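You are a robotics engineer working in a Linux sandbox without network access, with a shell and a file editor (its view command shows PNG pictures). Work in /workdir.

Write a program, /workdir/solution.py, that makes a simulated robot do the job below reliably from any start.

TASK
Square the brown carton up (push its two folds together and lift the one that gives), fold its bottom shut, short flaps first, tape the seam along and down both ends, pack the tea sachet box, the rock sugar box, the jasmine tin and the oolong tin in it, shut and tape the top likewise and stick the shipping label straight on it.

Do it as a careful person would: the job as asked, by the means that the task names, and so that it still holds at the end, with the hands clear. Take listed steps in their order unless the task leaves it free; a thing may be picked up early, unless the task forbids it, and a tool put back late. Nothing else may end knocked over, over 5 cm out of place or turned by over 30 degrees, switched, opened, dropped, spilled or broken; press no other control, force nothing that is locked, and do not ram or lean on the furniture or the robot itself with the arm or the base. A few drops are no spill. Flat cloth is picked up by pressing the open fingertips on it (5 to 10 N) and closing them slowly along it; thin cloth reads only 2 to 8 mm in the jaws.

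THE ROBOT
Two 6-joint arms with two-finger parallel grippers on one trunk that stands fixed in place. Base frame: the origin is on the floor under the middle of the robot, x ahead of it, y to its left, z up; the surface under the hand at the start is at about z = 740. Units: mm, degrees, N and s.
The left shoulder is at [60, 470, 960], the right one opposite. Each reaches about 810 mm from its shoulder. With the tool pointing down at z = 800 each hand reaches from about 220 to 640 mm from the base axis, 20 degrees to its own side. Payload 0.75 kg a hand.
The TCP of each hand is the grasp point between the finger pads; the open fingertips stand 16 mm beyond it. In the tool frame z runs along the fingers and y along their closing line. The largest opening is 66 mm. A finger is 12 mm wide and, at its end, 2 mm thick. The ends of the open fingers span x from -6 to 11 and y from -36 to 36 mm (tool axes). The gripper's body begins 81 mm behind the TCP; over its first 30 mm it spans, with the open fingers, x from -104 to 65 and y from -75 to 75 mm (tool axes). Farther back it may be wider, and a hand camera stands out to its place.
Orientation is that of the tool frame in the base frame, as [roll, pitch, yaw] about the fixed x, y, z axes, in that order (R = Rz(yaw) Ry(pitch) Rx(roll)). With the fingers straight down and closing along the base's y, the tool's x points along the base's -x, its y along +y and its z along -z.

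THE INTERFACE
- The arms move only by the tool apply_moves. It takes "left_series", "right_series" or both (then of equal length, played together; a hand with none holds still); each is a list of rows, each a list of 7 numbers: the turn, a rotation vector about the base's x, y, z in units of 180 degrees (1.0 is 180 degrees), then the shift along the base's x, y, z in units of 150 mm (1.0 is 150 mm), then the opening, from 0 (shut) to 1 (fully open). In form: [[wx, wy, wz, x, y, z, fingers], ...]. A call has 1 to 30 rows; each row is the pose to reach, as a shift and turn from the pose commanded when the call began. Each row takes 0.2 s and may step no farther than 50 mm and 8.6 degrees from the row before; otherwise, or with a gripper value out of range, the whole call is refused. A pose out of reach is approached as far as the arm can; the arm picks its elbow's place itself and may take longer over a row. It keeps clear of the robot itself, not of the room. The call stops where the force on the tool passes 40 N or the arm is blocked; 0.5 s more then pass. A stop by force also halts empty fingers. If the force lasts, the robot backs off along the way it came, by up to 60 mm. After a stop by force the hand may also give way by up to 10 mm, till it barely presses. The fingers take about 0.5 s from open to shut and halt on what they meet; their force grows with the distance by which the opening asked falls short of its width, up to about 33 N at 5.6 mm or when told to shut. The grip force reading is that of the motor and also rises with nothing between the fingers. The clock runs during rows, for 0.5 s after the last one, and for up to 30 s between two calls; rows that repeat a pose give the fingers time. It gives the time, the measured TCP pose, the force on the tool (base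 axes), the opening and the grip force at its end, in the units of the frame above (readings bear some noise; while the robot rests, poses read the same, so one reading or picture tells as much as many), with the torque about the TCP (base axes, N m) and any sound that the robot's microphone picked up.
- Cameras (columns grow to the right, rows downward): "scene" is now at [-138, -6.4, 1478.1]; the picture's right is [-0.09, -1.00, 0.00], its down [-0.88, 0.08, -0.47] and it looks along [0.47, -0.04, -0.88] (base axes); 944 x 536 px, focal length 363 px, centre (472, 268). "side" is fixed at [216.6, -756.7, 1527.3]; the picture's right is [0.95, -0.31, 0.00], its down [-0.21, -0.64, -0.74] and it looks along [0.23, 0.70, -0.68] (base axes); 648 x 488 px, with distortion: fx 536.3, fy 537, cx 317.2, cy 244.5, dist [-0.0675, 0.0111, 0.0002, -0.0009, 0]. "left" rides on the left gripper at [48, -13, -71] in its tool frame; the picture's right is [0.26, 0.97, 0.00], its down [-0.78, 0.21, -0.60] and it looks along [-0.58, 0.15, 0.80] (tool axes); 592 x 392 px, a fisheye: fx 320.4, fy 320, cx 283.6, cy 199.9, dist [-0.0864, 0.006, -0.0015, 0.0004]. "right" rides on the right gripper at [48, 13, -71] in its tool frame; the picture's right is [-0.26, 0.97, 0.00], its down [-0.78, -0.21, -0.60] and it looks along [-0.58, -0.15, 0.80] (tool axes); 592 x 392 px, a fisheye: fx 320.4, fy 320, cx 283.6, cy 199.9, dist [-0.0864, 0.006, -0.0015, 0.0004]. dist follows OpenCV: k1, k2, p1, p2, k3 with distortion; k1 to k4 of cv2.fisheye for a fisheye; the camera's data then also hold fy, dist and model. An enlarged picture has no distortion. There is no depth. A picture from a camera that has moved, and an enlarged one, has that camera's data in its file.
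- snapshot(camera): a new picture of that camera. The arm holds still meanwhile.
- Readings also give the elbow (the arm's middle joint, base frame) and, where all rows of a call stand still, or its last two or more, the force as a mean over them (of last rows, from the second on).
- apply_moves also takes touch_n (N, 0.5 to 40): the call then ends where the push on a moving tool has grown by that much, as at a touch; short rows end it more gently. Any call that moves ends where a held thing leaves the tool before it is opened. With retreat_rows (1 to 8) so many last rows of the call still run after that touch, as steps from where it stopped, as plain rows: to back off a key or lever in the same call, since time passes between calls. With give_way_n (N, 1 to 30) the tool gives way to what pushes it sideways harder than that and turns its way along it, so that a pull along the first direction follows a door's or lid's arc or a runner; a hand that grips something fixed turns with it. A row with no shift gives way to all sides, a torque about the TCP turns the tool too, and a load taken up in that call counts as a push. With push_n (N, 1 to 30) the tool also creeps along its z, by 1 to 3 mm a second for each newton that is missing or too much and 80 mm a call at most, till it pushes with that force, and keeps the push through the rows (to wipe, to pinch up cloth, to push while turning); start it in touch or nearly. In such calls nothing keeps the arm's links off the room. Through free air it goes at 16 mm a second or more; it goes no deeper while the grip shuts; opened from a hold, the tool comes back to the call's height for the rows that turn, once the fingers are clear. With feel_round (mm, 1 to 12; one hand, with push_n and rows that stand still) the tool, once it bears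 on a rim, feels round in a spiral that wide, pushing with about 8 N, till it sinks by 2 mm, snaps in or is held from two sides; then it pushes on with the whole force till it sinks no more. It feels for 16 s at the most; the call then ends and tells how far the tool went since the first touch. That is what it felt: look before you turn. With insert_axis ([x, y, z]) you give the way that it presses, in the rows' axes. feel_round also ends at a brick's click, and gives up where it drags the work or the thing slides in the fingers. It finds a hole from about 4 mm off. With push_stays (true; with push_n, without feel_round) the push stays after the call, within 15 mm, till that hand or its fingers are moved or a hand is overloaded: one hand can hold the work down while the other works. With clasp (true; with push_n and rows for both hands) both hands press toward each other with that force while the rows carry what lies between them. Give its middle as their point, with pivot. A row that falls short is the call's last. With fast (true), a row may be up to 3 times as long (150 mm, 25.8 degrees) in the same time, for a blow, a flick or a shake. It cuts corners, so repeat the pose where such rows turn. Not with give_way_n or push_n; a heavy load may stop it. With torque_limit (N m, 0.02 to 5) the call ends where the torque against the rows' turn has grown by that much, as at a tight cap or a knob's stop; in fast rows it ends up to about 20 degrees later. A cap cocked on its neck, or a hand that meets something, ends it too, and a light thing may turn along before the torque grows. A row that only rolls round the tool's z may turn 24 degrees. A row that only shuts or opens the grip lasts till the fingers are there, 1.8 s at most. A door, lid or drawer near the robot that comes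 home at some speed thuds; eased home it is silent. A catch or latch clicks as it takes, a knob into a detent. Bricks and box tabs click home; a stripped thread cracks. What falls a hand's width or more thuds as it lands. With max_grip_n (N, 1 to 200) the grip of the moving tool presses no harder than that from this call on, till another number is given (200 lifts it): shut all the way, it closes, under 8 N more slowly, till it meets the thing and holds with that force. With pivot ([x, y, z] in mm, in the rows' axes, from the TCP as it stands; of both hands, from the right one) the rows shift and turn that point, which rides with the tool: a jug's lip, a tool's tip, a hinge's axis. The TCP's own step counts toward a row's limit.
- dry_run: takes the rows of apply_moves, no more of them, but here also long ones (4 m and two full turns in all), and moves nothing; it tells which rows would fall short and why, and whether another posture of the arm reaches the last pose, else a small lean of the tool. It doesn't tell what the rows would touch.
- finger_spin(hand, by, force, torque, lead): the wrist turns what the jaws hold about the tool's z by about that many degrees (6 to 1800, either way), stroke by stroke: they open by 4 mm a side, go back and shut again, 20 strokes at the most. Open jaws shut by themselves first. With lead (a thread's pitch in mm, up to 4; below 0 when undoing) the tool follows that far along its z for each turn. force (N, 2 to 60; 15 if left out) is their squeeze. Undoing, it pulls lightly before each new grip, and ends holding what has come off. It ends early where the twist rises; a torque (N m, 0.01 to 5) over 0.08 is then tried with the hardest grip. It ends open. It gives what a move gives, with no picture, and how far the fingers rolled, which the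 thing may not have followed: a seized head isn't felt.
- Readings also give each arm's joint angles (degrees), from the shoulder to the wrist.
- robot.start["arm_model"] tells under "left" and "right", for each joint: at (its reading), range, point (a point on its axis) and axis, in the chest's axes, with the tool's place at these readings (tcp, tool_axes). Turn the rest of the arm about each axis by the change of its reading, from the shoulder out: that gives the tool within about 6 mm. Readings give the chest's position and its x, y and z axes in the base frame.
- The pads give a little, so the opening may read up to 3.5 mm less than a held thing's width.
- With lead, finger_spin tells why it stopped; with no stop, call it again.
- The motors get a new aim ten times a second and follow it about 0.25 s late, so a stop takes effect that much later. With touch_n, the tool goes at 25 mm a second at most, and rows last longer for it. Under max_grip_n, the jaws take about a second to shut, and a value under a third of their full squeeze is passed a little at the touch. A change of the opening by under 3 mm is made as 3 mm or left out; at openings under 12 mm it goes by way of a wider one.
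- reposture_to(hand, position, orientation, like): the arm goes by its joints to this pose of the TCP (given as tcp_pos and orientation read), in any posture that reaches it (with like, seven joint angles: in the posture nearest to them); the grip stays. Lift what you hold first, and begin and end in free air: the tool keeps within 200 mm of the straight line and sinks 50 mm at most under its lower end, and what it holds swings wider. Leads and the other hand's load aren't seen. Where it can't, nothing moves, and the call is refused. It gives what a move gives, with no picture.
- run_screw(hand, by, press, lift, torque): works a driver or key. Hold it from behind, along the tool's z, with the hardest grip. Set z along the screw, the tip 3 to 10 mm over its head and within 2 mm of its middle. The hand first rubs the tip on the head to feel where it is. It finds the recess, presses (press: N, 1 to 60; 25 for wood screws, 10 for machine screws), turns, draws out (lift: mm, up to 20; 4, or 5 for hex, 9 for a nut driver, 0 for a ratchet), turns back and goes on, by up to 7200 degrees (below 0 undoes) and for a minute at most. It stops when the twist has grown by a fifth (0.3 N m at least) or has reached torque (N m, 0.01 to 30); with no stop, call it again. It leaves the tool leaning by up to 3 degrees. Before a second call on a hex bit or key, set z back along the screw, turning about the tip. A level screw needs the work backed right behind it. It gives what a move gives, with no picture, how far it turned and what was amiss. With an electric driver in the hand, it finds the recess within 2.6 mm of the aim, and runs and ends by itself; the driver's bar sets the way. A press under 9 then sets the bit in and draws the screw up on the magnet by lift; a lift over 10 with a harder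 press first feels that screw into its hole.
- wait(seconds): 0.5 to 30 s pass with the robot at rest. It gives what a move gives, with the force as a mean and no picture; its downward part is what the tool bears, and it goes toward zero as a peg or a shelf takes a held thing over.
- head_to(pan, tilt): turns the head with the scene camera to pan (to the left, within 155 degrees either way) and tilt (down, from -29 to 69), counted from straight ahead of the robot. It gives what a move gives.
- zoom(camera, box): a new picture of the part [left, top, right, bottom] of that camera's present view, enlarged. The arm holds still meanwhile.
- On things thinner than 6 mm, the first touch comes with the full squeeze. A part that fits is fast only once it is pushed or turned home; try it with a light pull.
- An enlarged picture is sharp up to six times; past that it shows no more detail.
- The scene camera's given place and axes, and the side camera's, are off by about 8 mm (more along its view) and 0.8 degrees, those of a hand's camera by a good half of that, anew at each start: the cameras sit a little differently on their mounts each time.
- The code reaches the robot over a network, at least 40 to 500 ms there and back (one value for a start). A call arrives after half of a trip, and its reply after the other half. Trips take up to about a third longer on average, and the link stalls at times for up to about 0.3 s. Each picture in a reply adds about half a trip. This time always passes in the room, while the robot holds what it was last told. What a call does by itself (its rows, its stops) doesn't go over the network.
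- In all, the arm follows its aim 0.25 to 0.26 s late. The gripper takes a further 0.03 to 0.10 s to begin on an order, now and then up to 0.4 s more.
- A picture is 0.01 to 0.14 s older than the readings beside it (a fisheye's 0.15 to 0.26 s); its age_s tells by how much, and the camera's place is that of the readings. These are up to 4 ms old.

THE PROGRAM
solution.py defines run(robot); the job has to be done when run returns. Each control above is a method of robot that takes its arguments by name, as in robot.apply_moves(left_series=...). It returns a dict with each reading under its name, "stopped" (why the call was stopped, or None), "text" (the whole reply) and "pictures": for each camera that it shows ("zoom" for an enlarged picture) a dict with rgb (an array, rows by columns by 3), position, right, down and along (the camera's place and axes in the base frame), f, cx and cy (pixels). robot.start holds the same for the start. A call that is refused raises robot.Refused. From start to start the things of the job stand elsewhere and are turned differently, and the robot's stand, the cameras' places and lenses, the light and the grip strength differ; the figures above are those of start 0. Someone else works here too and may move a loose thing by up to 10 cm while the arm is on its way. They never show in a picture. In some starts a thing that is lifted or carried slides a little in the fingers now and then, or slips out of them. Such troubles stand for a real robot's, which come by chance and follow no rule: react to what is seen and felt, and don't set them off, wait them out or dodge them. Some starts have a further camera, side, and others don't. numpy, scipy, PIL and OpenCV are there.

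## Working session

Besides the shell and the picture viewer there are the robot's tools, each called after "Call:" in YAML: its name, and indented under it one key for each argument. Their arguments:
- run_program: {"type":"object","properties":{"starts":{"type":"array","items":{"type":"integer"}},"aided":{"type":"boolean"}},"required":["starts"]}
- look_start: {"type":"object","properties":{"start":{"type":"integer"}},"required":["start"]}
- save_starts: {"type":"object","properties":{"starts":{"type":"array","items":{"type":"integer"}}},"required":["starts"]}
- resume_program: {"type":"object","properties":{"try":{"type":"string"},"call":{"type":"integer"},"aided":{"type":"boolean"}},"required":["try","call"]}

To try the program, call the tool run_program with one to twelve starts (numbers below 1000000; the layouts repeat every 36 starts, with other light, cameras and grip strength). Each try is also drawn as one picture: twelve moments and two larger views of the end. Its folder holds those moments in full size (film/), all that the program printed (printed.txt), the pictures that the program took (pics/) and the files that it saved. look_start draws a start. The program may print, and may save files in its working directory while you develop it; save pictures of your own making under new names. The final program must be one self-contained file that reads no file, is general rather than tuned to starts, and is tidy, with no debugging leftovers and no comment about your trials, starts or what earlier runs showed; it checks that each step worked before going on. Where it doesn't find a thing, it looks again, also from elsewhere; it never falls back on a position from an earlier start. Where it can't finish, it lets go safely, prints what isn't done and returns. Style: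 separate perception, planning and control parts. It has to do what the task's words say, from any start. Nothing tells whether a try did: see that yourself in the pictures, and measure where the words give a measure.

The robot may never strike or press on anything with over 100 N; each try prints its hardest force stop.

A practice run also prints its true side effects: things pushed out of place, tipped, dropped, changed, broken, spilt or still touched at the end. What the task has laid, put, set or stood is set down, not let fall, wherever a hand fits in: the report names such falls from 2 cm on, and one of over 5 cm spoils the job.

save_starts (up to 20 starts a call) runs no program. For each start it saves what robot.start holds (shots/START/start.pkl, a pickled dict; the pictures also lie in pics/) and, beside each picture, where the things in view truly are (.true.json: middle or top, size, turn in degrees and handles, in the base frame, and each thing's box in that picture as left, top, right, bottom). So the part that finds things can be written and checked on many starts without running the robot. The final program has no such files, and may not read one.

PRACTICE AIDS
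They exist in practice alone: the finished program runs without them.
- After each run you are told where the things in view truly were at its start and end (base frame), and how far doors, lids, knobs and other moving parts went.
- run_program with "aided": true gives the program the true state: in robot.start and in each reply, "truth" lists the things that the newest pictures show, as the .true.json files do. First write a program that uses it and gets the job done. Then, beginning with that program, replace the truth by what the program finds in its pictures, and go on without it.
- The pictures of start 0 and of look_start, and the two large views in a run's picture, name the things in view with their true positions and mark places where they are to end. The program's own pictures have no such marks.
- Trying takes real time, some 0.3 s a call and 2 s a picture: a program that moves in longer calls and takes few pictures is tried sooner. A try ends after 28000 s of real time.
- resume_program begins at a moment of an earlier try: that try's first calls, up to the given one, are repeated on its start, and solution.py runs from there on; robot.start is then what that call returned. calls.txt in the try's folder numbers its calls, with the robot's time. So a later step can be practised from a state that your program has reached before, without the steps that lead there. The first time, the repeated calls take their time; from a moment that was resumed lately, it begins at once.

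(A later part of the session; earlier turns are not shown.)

View /workdir/tmp/m.png

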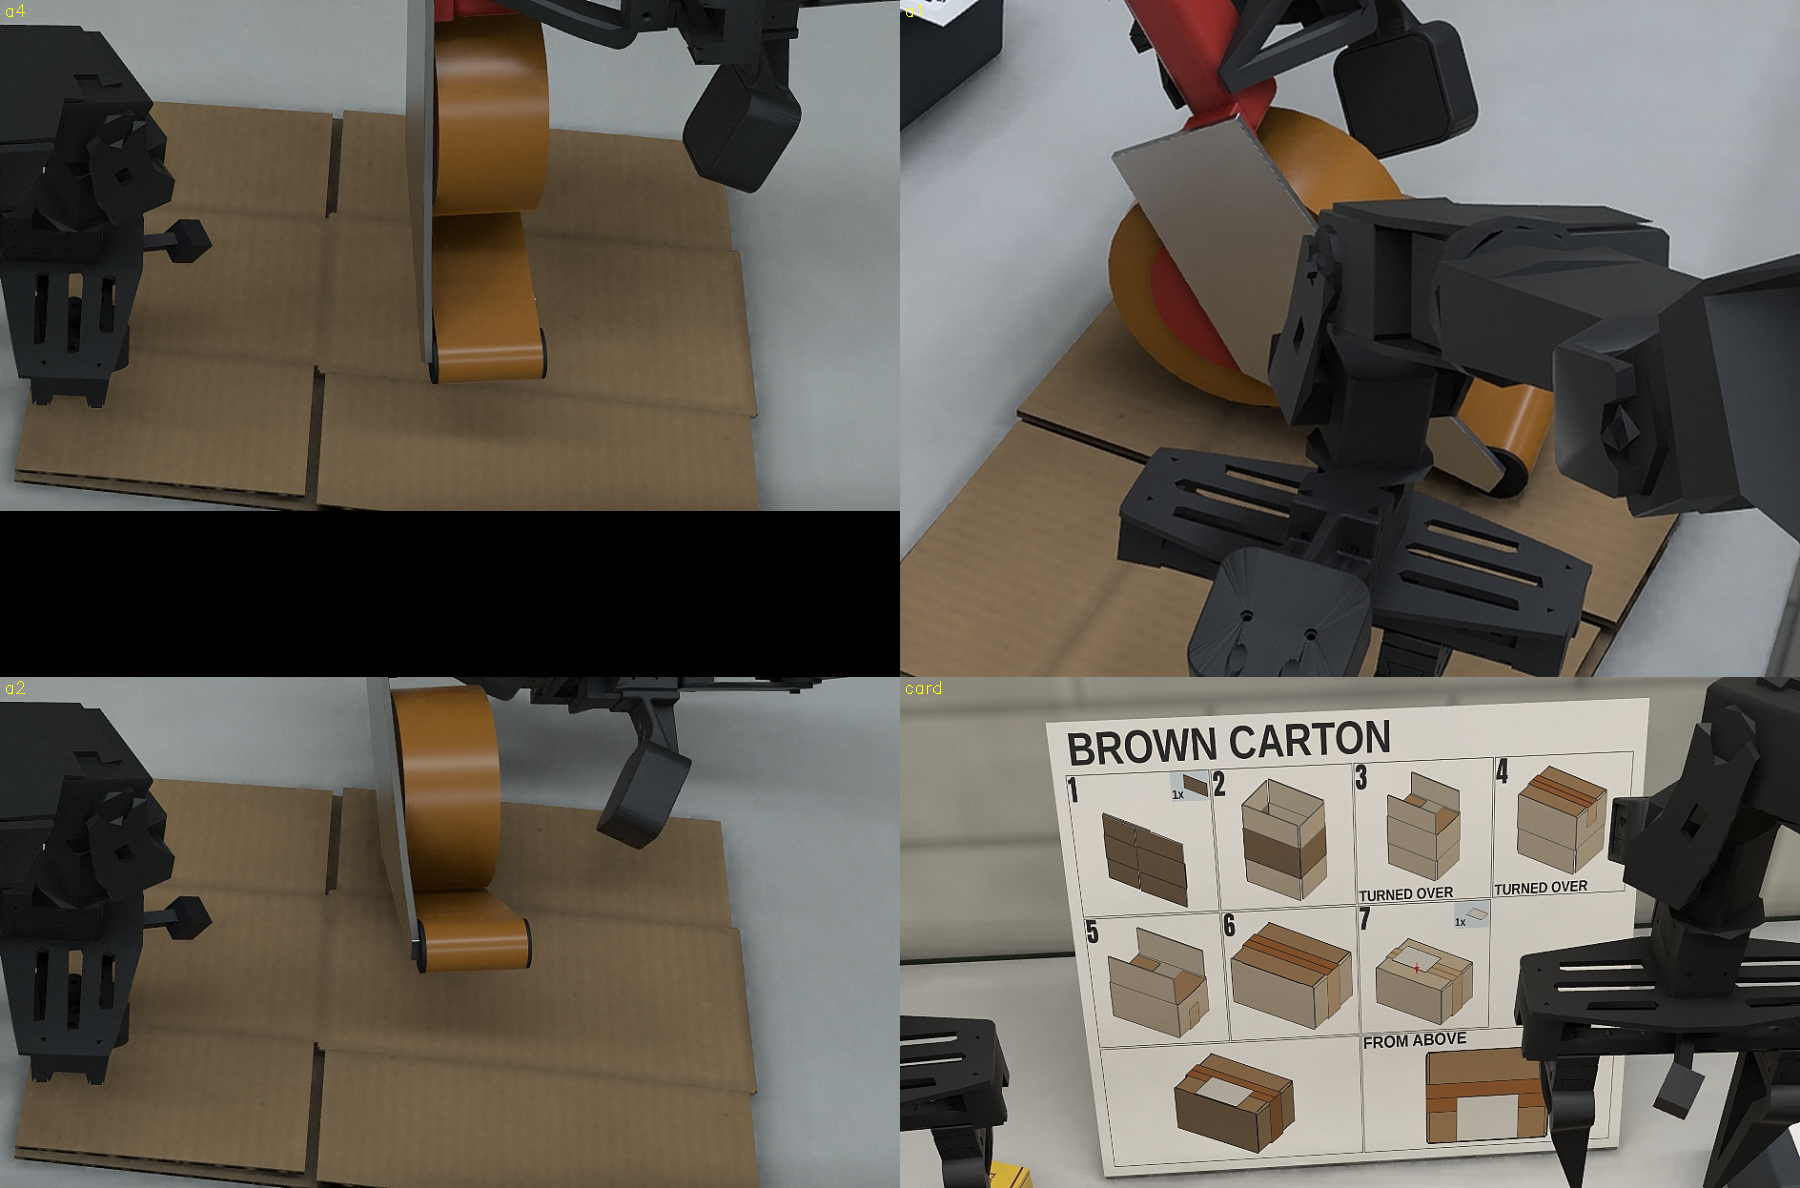

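```bash
cd /workdir && ls
```

```text
__pycache__
bld.sh
dev.py
exp
last.sh
mk.sh
mont.py
pics
runs
shots
solution.py
src
start0
tmp
```

```bash
cd /workdir && cat src/a_geom.py src/b_control.py src/z_dev.py
```

```text
"""Erects, packs, tapes and labels a carton with two arms.

The parts are: geometry and the arm's model, control, perception, planning, and the job's steps.
Lengths are in mm, angles in degrees and forces in N, all in the robot's base frame.
"""
from collections import namedtuple

import cv2
import numpy as np
from scipy import ndimage, optimize
from scipy.spatial.transform import Rotation


# ======================================================================================
# Geometry and the arm's model
# ======================================================================================

X, Y, Z = np.eye(3)
LEFT, RIGHT = 'left', 'right'
HANDS = (LEFT, RIGHT)
OUTWARD = {LEFT: 1, RIGHT: -1}

TABLE = 740.0
PLATFORM_EDGE, PLATFORM_TOP = 165.0, 833.0

JOINT_LOW = np.array([-173, -102, 6, -173, -103, -173.0])
JOINT_HIGH = np.array([173, 68, 174, 173, 124, 173.0])
UPPER_ARM, FOREARM, HAND_LENGTH = np.array([60.0, 0, 300]), 300.0, 199.7
FULL_OPENING = 66.0
TIP = np.array([0, 0, 16.0])
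TOE = np.array([-6, 0, 16.0])    # the fingertips' corner on their straight side
HEEL = np.array([6, 0, 16.0])    # and on their tapered side


class Trouble(Exception):
    """A step cannot be done."""


def vec(*values):
    return np.array(values, float)


def unit(v):
    return np.asarray(v, float) / np.linalg.norm(v)


def flat(v):
    return vec(v[0], v[1], 0)


def at_height(p, z):
    return vec(p[0], p[1], z)


def cos(angle):
    return np.cos(np.radians(angle))


def sin(angle):
    return np.sin(np.radians(angle))


def atan2(y, x):
    return np.degrees(np.arctan2(y, x))


def wrap(angle, period=360):
    return (angle + period / 2) % period - period / 2


def heading(v):
    return atan2(v[1], v[0])


def toward(angle):
    return vec(cos(angle), sin(angle), 0)


def rot(axis, angle):
    x, y, z = unit(axis)
    cross = np.array([[0, -z, y], [z, 0, -x], [-y, x, 0]])
    return np.eye(3) + sin(angle) * cross + (1 - cos(angle)) * cross @ cross


def turn_of(R):
    """The rotation vector of R, in degrees."""
    return np.degrees(Rotation.from_matrix(R).as_rotvec())


def turned_by(v):
    return Rotation.from_rotvec(np.radians(v)).as_matrix()


def frame(z, x):
    """Axes whose z is as given and whose x is as near to the given one as can be."""
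    z = unit(z)
    x = unit(x - z * (x @ z))
    return np.column_stack([x, np.cross(z, x), z])


DOWN = frame(-Z, -X)
WRIST_TO_TOOL = frame(X, -Z)


def shoulder(hand):
    return vec(60, 470 * OUTWARD[hand], 960)


def arm_chain(hand, q):
    """For joint angles q: a point on each joint's axis, the axes, and the tool's position and axes."""
    s = -OUTWARD[hand]
    waist = rot(Z, s * q[0])
    elbow = shoulder(hand) + waist @ rot(Y, q[1]) @ UPPER_ARM
    forearm = waist @ rot(Y, q[1] + q[2] - 90)
    wrist = elbow + forearm[:, 0] * FOREARM
    bent = forearm @ rot(X, s * q[3]) @ rot(Y, q[4])
    R = bent @ rot(X, s * q[5]) @ WRIST_TO_TOOL
    points = np.array([shoulder(hand), shoulder(hand), elbow, wrist, wrist, wrist])
    axes = np.array([s * Z, waist[:, 1], waist[:, 1], s * forearm[:, 0], bent[:, 1], s * bent[:, 0]])
    return points, axes, wrist + R[:, 2] * HAND_LENGTH, R


def postures(hand, p, R):
    """All joint angles within range that put the tool at this pose."""
    s = -OUTWARD[hand]
    w = p - R[:, 2] * HAND_LENGTH - shoulder(hand)
    out, span, upper = np.hypot(w[0], w[1]), np.linalg.norm(w), np.linalg.norm(UPPER_ARM)
    if not 80 < span < upper + FOREARM - 2:
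        return []
    lean = atan2(out, w[2]) - np.degrees(np.arccos((upper ** 2 + span ** 2 - FOREARM ** 2) / (2 * upper * span)))
    lift = lean - atan2(UPPER_ARM[0], UPPER_ARM[2])
    pitch = atan2(upper * cos(lean) - w[2], out - upper * sin(lean))
    M = (rot(Z, heading(w)) @ rot(Y, pitch)).T @ R @ WRIST_TO_TOOL.T
    bend = np.degrees(np.arccos(np.clip(M[0, 0], -1, 1)))
    twist, roll = atan2(M[1, 0], -M[2, 0]), atan2(M[0, 1], M[0, 2])
    arm = (s * heading(w), lift, pitch + 90 - lift)
    both = (vec(*arm, s * twist, bend, s * roll), vec(*arm, s * wrap(twist + 180), -bend, s * wrap(roll + 180)))
    return [q for q in both if (q >= JOINT_LOW).all() and (q <= JOINT_HIGH).all()]


def next_posture(hand, p, R, q, jump=40):
    """The posture for this pose that follows on from q, or None."""
    near = [n for n in postures(hand, p, R) if np.abs(n - q).max() < jump]
    return min(near, key=lambda n: np.abs(n - q).max()) if near else None


# ======================================================================================
# Control
# ======================================================================================

FRICTION_LAG = np.array([0.18, 0.22, 0.13, 0.18, 0.25, 0.23])  # degrees that an unloaded joint trails by
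STIFFNESS = np.array([2.7, 2.6, 3.0, 1.27, 1.3, 0.6])         # N m per degree
NO_FORCE = np.zeros(3)

# A tool pose, the opening in mm, and a force for the tool to exert at a point given in its own axes.
Goal = namedtuple('Goal', 'p R opening force point', defaults=(None, NO_FORCE, TIP))


class Unreachable(Trouble):
    pass


def joint_lead(hand, q, play, force, point):
    """How far the joints' aim must lead q to make up for friction and sag and to exert the force."""
    points, axes, p, R = arm_chain(hand, q)
    out = np.cross(axes[1], Z)
    upper, fore = (points[2] - points[1]) @ out / 300, (points[3] - points[2]) @ out / 300
    droop = axes @ np.cross(R[:, 2], -Z)
    sag = vec(0, upper + 0.7 * fore + 0.15 * droop[1], 0.45 * fore + 0.1 * droop[2], 0.45 * droop[3],
              0.25 * droop[4], 0)
    torque = np.sum(axes * np.cross(p + R @ point - points, force), axis=1) / 1000
    flex = torque / STIFFNESS
    return (FRICTION_LAG + 0.72 * np.abs(sag - 0.3 * flex)) * play - 1.05 * sag + flex


def between(a, b, share):
    R = turned_by(turn_of(b.R @ a.R.T) * share) @ a.R
    mix = [u + (v - u) * share for u, v in ((a.p, b.p), (a.opening, b.opening), (a.force, b.force))]
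    return Goal(mix[0], R, mix[1], mix[2], b.point)


class Arm:
    """What is wanted of one arm, what it was told, and what it reads."""

    def __init__(self, hand, reply):
        self.hand = hand
        self.read(reply)
        self.goal = Goal(self.p, self.R, self.opening)
        self.trim = np.zeros(3), np.eye(3)
        self.plan_q, self.play = self.q, np.zeros(6)
        self.sent = self.aim(self.goal, self.q, self.play)

    def read(self, reply):
        self.p = vec(*reply[self.hand + '_tcp_pos'])
        self.R = Rotation.from_euler('xyz', reply[self.hand + '_orientation'], degrees=True).as_matrix()
        q = np.delete(reply[self.hand + '_joint angles'], 2)
        exact = next_posture(self.hand, self.p, self.R, q, jump=3)
        self.q = q if exact is None else exact
        self.force = vec(*reply[self.hand + '_contact_force'])
        self.opening = float(reply[self.hand + '_gripper_width'])

    def at(self, point):
        return self.p + self.R @ point

    def miss(self, point=TIP):
        """From where a point of the tool is to where it is wanted."""
        return self.goal.p + self.goal.R @ point - self.at(point)

    def aim(self, goal, q, play):
        p, R = arm_chain(self.hand, q + joint_lead(self.hand, q, play, goal.force, goal.point))[2:]
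        return p + self.trim[0], R @ self.trim[1]

    def plan(self, goals):
        """For each goal of a finely cut way: the goal, its posture, the joints' play and the pose to ask for."""
        q, play, rows = self.plan_q, self.play, []
        for goal in goals:
            new = next_posture(self.hand, goal.p, goal.R, q)
            if new is None:
                raise Unreachable(f'the {self.hand} arm cannot reach {np.round(goal.p)}')
            q, play = new, np.clip(play + (new - q) / 0.1, -1, 1)
            rows.append((goal, q, play, self.aim(goal, q, play)))
        return rows

    def learn(self):
        """In free air, what the tool misses its goal by is added to all further aims."""
        self.trim = self.trim[0] + self.goal.p - self.p, self.trim[1] @ self.R.T @ self.goal.R
        self.plan_q = self.q

    def stay(self):
        """Takes the place where the tool stands for its goal."""
        self.goal = self.goal._replace(p=self.p, R=self.R, force=NO_FORCE)
        self.plan_q = self.q


class Motion:
    """Moves the arms along straight ways, making up for their soft joints."""

    def __init__(self, robot):
        self.robot = robot
        self.arms = {hand: Arm(hand, robot.start) for hand in HANDS}

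    def __getitem__(self, hand):
        return self.arms[hand]

    def call(self, name, **arguments):
        reply = getattr(self.robot, name)(**arguments)
        if 'left_tcp_pos' in reply:
            for arm in self.arms.values():
                arm.read(reply)
        return reply

    def cut(self, ways, step, turn):
        """Cuts the hands' ways, which are played together, into short steps."""
        last = {hand: self[hand].goal for hand in ways}
        fine = {hand: [] for hand in ways}
        for goals in zip(*ways.values()):
            goals = {hand: goal if goal.opening is not None else goal._replace(opening=last[hand].opening)
                     for hand, goal in zip(ways, goals)}
            count = max(max(np.linalg.norm(goal.p - last[hand].p) / step,
                            np.linalg.norm(turn_of(goal.R @ last[hand].R.T)) / turn,
                            np.linalg.norm(goal.force - last[hand].force) / 5, 1) for hand, goal in goals.items())
            count = int(np.ceil(count - 1e-6))
            for hand, goal in goals.items():
                fine[hand] += [between(last[hand], goal, (k + 1) / count) for k in range(count)]
            last = goals
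        return fine

    def reaches(self, ways):
        try:
            for hand, goals in self.cut(ways, 28, 5.5).items():
                self[hand].plan(goals)
        except Unreachable:
            return False
        return True

    def move(self, ways, step=28, turn=5.5, free=True, **options):
        """Plays the hands' ways (lists of goals). Returns why the robot stopped early, or None.

        free says that the hands end in free air, so that what they miss by can be learned from.
        """
        plans = {hand: self[hand].plan(goals) for hand, goals in self.cut(ways, step, turn).items()}
        count = len(next(iter(plans.values())))
        for first in range(0, count, 24):
            part = {hand: rows[first:first + 24] for hand, rows in plans.items()}
            reply = self.call('apply_moves', **self.series(part), **options)
            for hand, rows in part.items():
                arm = self[hand]
                arm.goal, arm.plan_q, arm.play, arm.sent = rows[-1]
                if reply['stopped']:
                    arm.stay()
                    arm.sent = arm.p, arm.R
            if reply['stopped']:
                return reply['stopped']
        if free:
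            for hand in ways:
                self[hand].learn()
        return None

    def series(self, part):
        """The rows for apply_moves; an overlong step is halved for all hands."""
        rows = {}
        for hand, plan in part.items():
            p0, R0 = self[hand].sent
            rows[hand] = np.array([[0] * 6 + [self[hand].goal.opening]]
                                  + [[*turn_of(R @ R0.T), *(p - p0), goal.opening] for goal, _, _, (p, R) in plan])
        steps = np.max([np.maximum(np.linalg.norm(np.diff(r[:, :3], axis=0), axis=1) / 8.3,
                                   np.linalg.norm(np.diff(r[:, 3:6], axis=0), axis=1) / 48) for r in rows.values()], 0)
        times = np.concatenate([k + np.arange(1, int(s) + 2) / (int(s) + 1) for k, s in enumerate(steps)])
        scale = [180] * 3 + [150] * 3 + [FULL_OPENING]
        series = {}
        for hand, r in rows.items():
            r = np.column_stack([np.interp(times, np.arange(len(r)), column) for column in r.T]) / scale
            r[:, 6] = np.clip(r[:, 6], 0, 1)
            series[hand + '_series'] = r.tolist()
        return series

    def go(self, hand, *goals, **options):
        return self.move({hand: list(goals)}, **options)

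    def shifted(self, hand, by, **changes):
        goal = self[hand].goal
        return goal._replace(p=goal.p + by, **changes)

    def shift(self, hand, by, **options):
        return self.go(hand, self.shifted(hand, by), **options)

    def settle(self, *hands, within=1.2):
        """Brings hands in free air closer to their goals."""
        for _ in range(2):
            off = [hand for hand in hands if np.linalg.norm(self[hand].miss()) > within]
            if off:
                self.move({hand: [self[hand].goal] for hand in off})

    def grip(self, hand, opening, **options):
        return self.go(hand, self[hand].goal._replace(opening=opening), free=False, **options)

    def feel(self, hand, direction, reach, lag=2.5, step=3.0, point=TIP):
        """Goes on in short steps till the tool is held back by lag. Says whether it was."""
        start = self[hand].miss(point) @ direction
        for _ in range(int(np.ceil(reach / step))):
            if self.shift(hand, direction * step, free=False):
                return True
            if self[hand].miss(point) @ direction - max(min(start, 1.0), -1.0) > lag:
                return True
        return False


# ---------------------------------------------------------------- dev harness
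import sys, pickle, glob, json, os
np.set_printoptions(precision=1, suppress=True, linewidth=200)
def iv(v): return '(' + ','.join('%.0f' % x for x in v) + ')'
class Spy:
    """wraps the robot: counts calls, keeps the truth"""
    def __init__(s, robot, n=0):
        s.r = robot; s.start = robot.start; s.Refused = robot.Refused; s.n = n; s.last = robot.start; s.truth = {}; s.fresh = set(); s.note(robot.start)
    def note(s, r):
        if 'truth' in r:
            s.fresh = {t['name'] for t in r['truth']}; s.truth.update({t['name']: t for t in r['truth']})
    def __getattr__(s, name):
        def f(**kw):
            r = getattr(s.r, name)(**kw); s.n += 1; s.last = r; s.note(r)
            for l in r.get('text', '').split('\n'):
                if 'out of reach' in l or 'sound' in l.lower() or 'heard' in l: print('   !! [%d]' % s.n, l[:200])
            if r.get('stopped'): print('   !! [%d] STOP' % s.n, str(r['stopped'])[:150])
            return r
        return f
SPY = None
def angs():
    T = SPY.truth
    s = ' '.join(sorted(''.join(w[0] for w in n.split()[2:]).upper() + ':%.0f' % t['now'] for n, t in T.items() if 'now' in t and n in SPY.fresh))
    if 'brown carton' in SPY.fresh: t = T['brown carton']; s += ' %s y%.0f t%.0f' % (iv(t['centre']), t['yaw'], t['tilt'])
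    return s
def cen(n): return vec(*SPY.truth[('brown carton ' + n).strip()]['centre'])
def rep(m, tag='', hands=HANDS, a=True):
    o = '[%d] %s' % (SPY.n, tag)
    for h in hands:
        k = m[h]; o += ' | %s p%s miss%s r%.0f F%s w%.0f' % (h[0], iv(k.p), iv(k.miss()), np.linalg.norm(turn_of(k.goal.R @ k.R.T)), iv(k.force), k.opening)
    global _A
    n = angs(); print(o + ('\n      ' + n if a and n != _A else '')); _A = n if a else _A
_A = ''
def savepic(name, p):
    cv2.imwrite(name + '.png', p['rgb'][..., ::-1])
    json.dump({k: (v.tolist() if hasattr(v, 'tolist') else v) for k, v in p.items() if k != 'rgb'}, open(name + '.json', 'w'))
_P = {}
def snap(cam, name=None):
    p = SPY.snapshot(camera=cam)['pictures'][cam]; _P[cam] = p
    if name: savepic(name, p)
    return p
def look(cam, P, half, name):
    pic = _P.get(cam) or snap(cam); d = P - pic['position']; z = d @ pic['along']
    c = vec(pic['cx'], pic['cy']) + pic['f'] * vec(d @ pic['right'], d @ pic['down']) / z; r = pic['f'] * half / z; H, W = pic['rgb'].shape[:2]
    p = SPY.zoom(camera=cam, box=[int(v) for v in (max(0, c[0] - r), max(0, c[1] - r), min(W, c[0] + r), min(H, c[1] + r))])['pictures']['zoom']
    savepic(name, p); return p
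class _Pk(pickle.Pickler):
    def persistent_id(s, o):
        if isinstance(o, Spy): return ('spy',)
        if isinstance(o, type) and globals().get(o.__name__) is o and o.__module__ == __name__: return ('cls', o.__name__)
    def reducer_override(s, o):
        c = type(o)
        if globals().get(c.__name__) is c and c.__module__ == __name__ and not isinstance(o, Spy):
            if isinstance(o, tuple): return c, tuple(o)
            return object.__new__, (c,), o.__dict__
        return NotImplemented
class _Up(pickle.Unpickler):
    def persistent_load(s, i): return SPY if i[0] == 'spy' else globals()[i[1]]
def keep(state, tag=''):
    _Pk(open('ck%d.pkl' % SPY.n, 'wb')).dump((state, SPY.truth)); print('== checkpoint %d %s' % (SPY.n, tag))
def begin(robot, src=None):
    global SPY
    sys.stdout = open('log.txt', 'w', buffering=1)
    SPY = Spy(robot, src[1] if src else 0)
    if src:
        fs = glob.glob('/workdir/runs/%03d_%s/ck%d.pkl' % (src[0], src[2] if len(src) > 2 else '*', src[1]))
        state, truth = _Up(open(fs[0], 'rb')).load(); truth.update(SPY.truth); SPY.truth = truth
        return state
```

```bash
cd /workdir && cat exp/lib1.py exp/f3.py exp/f1.py; cat bld.sh last.sh
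```

```text
Pose = namedtuple('Pose', 'p R')
def clasp_goals(box, axis, half, spot, lean, cone=40, gap=0, force=0, opening=56):
    """axis, spot, lean in the carton's axes; axis points to the left hand"""
    out = {}
    for h in HANDS:
        n, r = box.R @ axis * OUTWARD[h], box.R @ lean
        R = frame(-(n * cos(cone) + r * sin(cone)), r)
        out[h] = Goal(box.p + box.R @ spot + n * (half + gap) - R @ HEEL, R, opening, -n * force, HEEL)
    return out
def ways(gs): return {h: [g[h] for g in gs] for h in HANDS}
def tween(a, b, n):
    v = turn_of(b.R @ a.R.T)
    return [Pose(a.p + (b.p - a.p) * f, turned_by(v * f) @ a.R) for f in np.arange(1, n + 1) / n]
def carry(m, box, axis, half, spot, lean, path, cone=40, F=8):
    def G(b, **kw): return clasp_goals(b, axis, half, spot, lean, cone, **kw)
    up = Pose(box.p + Z * 110, box.R)
    m.move(ways([G(up, gap=45)])); m.move(ways([G(box, gap=30)])); rep(m, 'pre')
    m.move(ways([G(box, gap=8)]), step=10)
    m.move(ways([G(box, gap=0), G(box, force=F)]), step=4, free=False); rep(m, 'clasp')
    for P in path:
        m.move(ways([G(p, force=F) for p in P]), step=14, turn=4, free=False); rep(m, 'carry'); print('   ', m[LEFT].q, m[RIGHT].q)
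    end = path[-1][-1]
    m.move(ways([G(end, gap=0), G(end, gap=30)]), step=6); rep(m, 'let go')
    m.move(ways([G(Pose(end.p + Z * 60, end.R), gap=60)]))
def bottom_up(c, beta):
    t = vec(-cos(beta), sin(beta), 0)
    return Pose(at_height(c, TABLE + 126), frame(-Z, t))
def park(m):
    m.move({h: [Goal(vec(300, 360 * OUTWARD[h], 1020), DOWN)] for h in HANDS})
def show():
    for n, t in SPY.truth.items():
        if 'carton' in n and n in SPY.fresh and ('wall' in n or 'inside' in n or n == 'brown carton'): print('   ', n[13:], iv(t['centre']), iv(100 * vec(*t['axis'])) if 'axis' in t else '')
def run(robot):
    m = begin(robot, (38, 77)); snap('scene')
    l, r = cen('left wall'), cen('right wall'); u = unit(flat(l - r))
    box = Pose((l + r) / 2, frame(np.cross(u, Z), u))
    end = bottom_up(vec(365, -40, 0), 60)
    a, b = Pose(vec(365, -90, 905), box.R), Pose(vec(365, -40, 905), end.R)
    lean = Y * cos(55) - Z * sin(55)
    carry(m, box, X, 110, Y * 25, lean, [[Pose(box.p + Z * 40, box.R), a], tween(a, b, 10), [Pose(end.p + Z * 10, end.R), Pose(end.p - Z * 2, end.R)]])
    snap('side', 'a0'); park(m); snap('scene', 'a1'); rep(m, 'parked'); show(); keep(m)
def press_goal(hand, tip, u, tilt, point=TOE, force=NO_FORCE):
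    s = OUTWARD[hand]
    R = rot(np.cross(u, Z), -s * tilt) @ frame(-Z, s * u)
    return Goal(tip - R @ point, R, 6.6, force, point)
def W(): return 180 - SPY.truth['brown carton back wall']['now']
def folds():
    c = vec(*SPY.truth['brown carton back wall']['pivot']); d = vec(*SPY.truth['brown carton left wall']['pivot']); u = unit(flat(d - c))
    return at_height(c + u * 370, TABLE), at_height(c, TABLE), u
def run(robot):
    begin(robot); m = Motion(SPY)
    SPY.head_to(pan=0, tilt=52); snap('scene')
    a, c, u = folds(); ends = {LEFT: a, RIGHT: c}
    m.move({h: [press_goal(h, ends[h] + u * OUTWARD[h] * 14 + Z * 40, u, 18)] for h in HANDS})
    m.move({h: [m.shifted(h, -Z * 25)] for h in HANDS}); rep(m, 'low')
    zt = {}
    for h in HANDS:
        m.feel(h, -Z, 25); zt[h] = m[h].at(TOE)[2]; rep(m, 'touch', [h], 0)
    print(zt)
    def dz(): return '%.1f %.1f' % tuple(m[h].at(TOE)[2] - zt[h] for h in HANDS)
    for hr in (6.5, 7.5, 5.5, 6.5):
        a, c, u = folds(); tip = {LEFT: at_height(a + u * 10, zt[LEFT]), RIGHT: at_height(c - u * 10, zt[RIGHT] + hr)}
        down = {LEFT: -Z * 4, RIGHT: NO_FORCE}
        m.move({h: [press_goal(h, tip[h] + Z * 12, u, 18)] for h in HANDS}); print('up', dz())
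        m.move({h: [press_goal(h, tip[h], u, 18, force=down[h])] for h in HANDS}, step=4, free=False); print('level', dz())
        for k in range(4):
            m.move({h: [m.shifted(h, -u * OUTWARD[h] * 4)] for h in HANDS}, free=False); print(' meet', dz(), '%.1f' % ((m[LEFT].at(TOE) - m[RIGHT].at(TOE)) @ u))
        tip = {h: tip[h] + u * (u @ (m[h].at(TOE) - tip[h])) for h in HANDS}
        for F in (10, 20, 28):
            m.move({h: [press_goal(h, tip[h], u, 18, force=-u * OUTWARD[h] * F + down[h])] for h in HANDS}, free=False); rep(m, '%d %s' % (F, dz()), a=0)
        B = tip[RIGHT] + u * 150
        def arc(th): return B + 150 * (-u * cos(th) + Z * sin(th))
        m.go(RIGHT, press_goal(RIGHT, arc(16), u, 18, force=u * 26), step=6, free=False); rep(m, 'lift', a=0); print(W(), (m[LEFT].at(TOE) - m[RIGHT].at(TOE)) @ u)
        if W() > 6: break
        m.move({RIGHT: [press_goal(RIGHT, arc(2), u, 18, force=u * 10)], LEFT: [m[LEFT].goal._replace(force=-u * 10)]}, step=8, free=False)
        m.move({h: [press_goal(h, tip[h] + u * OUTWARD[h] * 12 + Z * 3, u, 18)] for h in HANDS})
    else: return
    keep(m)
    H0 = m[LEFT].at(HEEL) + Z * 2
    for th, shift, tl, F in ((24, 0, 18, 20), (32, 10, 18, 13), (45, 30, 22, 10), (58, 50, 34, 9), (70, 55, 42, 7), (80, 55, 42, 6)):
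        d = unit(u * 370 - (arc(th) - tip[RIGHT]))
        m.move({LEFT: [press_goal(LEFT, H0 - u * (shift + 12 * (cos(18) - cos(tl))), u, tl, HEEL, -u * F * (d @ u) - Z)],
                RIGHT: [press_goal(RIGHT, arc(th) - u * shift, u, 18, force=d * F)]}, step=8, free=False); rep(m, '%d W%d' % (th, W()), a=0)
    m.go(RIGHT, press_goal(RIGHT, arc(90) - u * 55, u, 18, force=-Z * 11 + u * 2), step=8, free=False); rep(m, 90)
    m.go(LEFT, m.shifted(LEFT, u * 50 + Z * 5, force=NO_FORCE), step=6); m.shift(LEFT, Z * 150 + u * 20); rep(m, 'left off')
    if W() < 60: return
    for th in (105, 120, 135, 147):
        n = unit(B - arc(th))
        m.go(RIGHT, press_goal(RIGHT, arc(th) - u * 55, u, 18, force=n * 7 - Z * 4), step=8, free=False); rep(m, '%d W%d' % (th, W()), [RIGHT], 0)
    for th in (130, 115, 100, 85):
        m.go(RIGHT, press_goal(RIGHT, arc(th) - u * 55 + Z * (147 - th) * 0.15, u, 18), step=8, free=False); rep(m, '%d W%d' % (th, W()), [RIGHT], 0)
    m.shift(RIGHT, Z * 60); snap('scene', 's1'); rep(m, 'end'); keep(m)
#!/bin/bash
# usage: bld.sh [exp/file.py] -> solution.py from src/[a-y]_*.py (+ dev harness + experiment)
if [ -n "$1" ]; then cat src/[a-y]_*.py src/z_dev.py "$@" > solution.py; else cat src/[a-y]_*.py > solution.py; fi; python3 -m py_compile solution.py
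#!/bin/bash
ls -d /workdir/runs/* | sort | tail -1
```

```bash
cd /workdir && ls runs/038_start31 runs/038_start31/pics runs/038_start31/film | head -60; tail -30 runs/038_start31/log.txt; cat runs/039*/log.txt
```

```text
runs/038_start31:
calls.txt
ck58.pkl
ck77.pkl
film
film.png
log.txt
pics
printed.txt
s1.json
s1.png
solution.py

runs/038_start31/film:
00_0s.png
01_7s.png
02_12s.png
03_23s.png
04_34s.png
05_45s.png
06_52s.png
07_63s.png
08_74s.png
09_86s.png
10_92s.png
11_95s.png

runs/038_start31/pics:
000_left.json
000_left.png
000_right.json
000_right.png
000_scene.json
000_scene.png
000_side.json
000_side.png
002_scene.json
002_scene.png
093_scene.json
093_scene.png
 meet 0.7 7.0 382.0
 meet 0.5 5.9 375.6
 meet 0.7 5.9 368.6
[55] 10 2.5 7.5 | l p(375,23,763) miss(-1,8,-2) r2 F(4,-2,-1) w7 | r p(375,-351,767) miss(-1,-9,-1) r1 F(-2,-3,2) w6
[56] 20 3.6 7.8 | l p(376,23,764) miss(-3,7,-3) r2 F(-1,14,-2) w7 | r p(376,-351,767) miss(-2,-9,-1) r1 F(-3,-17,1) w6
[57] 28 4.8 7.9 | l p(381,23,765) miss(-7,8,-5) r2 F(2,23,-2) w7 | r p(376,-351,767) miss(-2,-9,-1) r1 F(-3,-25,1) w6
[58] lift | l p(382,23,766) miss(-9,8,-6) r3 F(1,19,-3) w7 | r p(375,-344,812) miss(-1,-10,-5) r1 F(-1,-20,1) w6
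20.5 344.19348424889995
== checkpoint 58 
[59] 24 W31 | l p(392,16,775) miss(-10,6,-7) r2 F(-4,23,0) w7 | r p(374,-341,829) miss(-0,-6,-2) r1 F(-3,-18,4) w6
[60] 32 W37 | l p(385,6,772) miss(-3,7,-4) r1 F(-2,16,0) w7 | r p(373,-341,846) miss(1,-6,-1) r1 F(-1,-10,2) w6
[61] 45 W50 | l p(383,-14,771) miss(-0,8,-3) r1 F(-1,11,1) w7 | r p(374,-342,871) miss(0,-4,1) r0 F(-0,-6,1) w6
[62] 58 W62 | l p(382,-28,767) miss(1,4,1) r0 F(1,1,-1) w7 | r p(372,-335,891) miss(2,-4,2) r1 F(-0,-3,-2) w6
[63] 70 W75 | l p(381,-31,765) miss(2,2,2) r0 F(1,2,1) w7 | r p(373,-313,904) miss(1,-3,3) r1 F(0,-2,-2) w6
[64] 80 W84 | l p(382,-30,764) miss(1,1,3) r0 F(-1,2,-0) w7 | r p(372,-288,912) miss(2,-3,2) r0 F(-3,-3,1) w6
[65] 90 | l p(386,-26,764) miss(-4,-2,3) r1 F(0,8,1) w7 | r p(373,-271,910) miss(1,7,6) r1 F(-6,-10,14) w6
      BBF:0 BTF:0 BW:89 FBF:0 FTF:0 LBF:0 LTF:0 LW:91 (377,-151,746) y-92 t2
[67] left off | l p(383,41,923) miss(-0,0,-1) r1 F(0,-1,-2) w7 | r p(373,-265,910) miss(1,1,6) r1 F(-2,-2,10) w6
      BBF:0 BTF:0 BW:89 FBF:0 FTF:0 LBF:0 LTF:0 LW:91 (376,-150,742) y-92 t0
[68] 105 W105 | r p(373,-230,905) miss(1,4,5) r1 F(1,-0,12) w5
[69] 120 W126 | r p(369,-198,882) miss(5,9,14) r2 F(-2,-1,5) w6
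[70] 135 W135 | r p(374,-170,868) miss(0,11,4) r1 F(-4,-8,18) w6
[71] 147 W135 | r p(382,-147,867) miss(-9,8,-19) r2 F(-8,-14,34) w6
[72] 130 W125 | r p(376,-169,883) miss(-2,1,0) r0 F(2,3,-1) w6
[73] 115 W107 | r p(376,-202,907) miss(-2,1,-0) r0 F(3,1,0) w6
[74] 100 W86 | r p(376,-238,920) miss(-2,-0,0) r0 F(4,2,-1) w6
[75] 85 W85 | r p(376,-277,924) miss(-2,-1,0) r0 F(3,1,-1) w6
[77] end | l p(384,41,929) miss(-2,1,-7) r1 F(2,-1,-2) w7 | r p(376,-279,985) miss(-2,2,-0) r1 F(-1,0,-2) w6
      BBF:0 BTF:0 BW:94 LBF:0 LTF:0 LW:86 RBF:0 RTF:0 RW:86 (377,-134,742) y-91 t0
== checkpoint 77 
```

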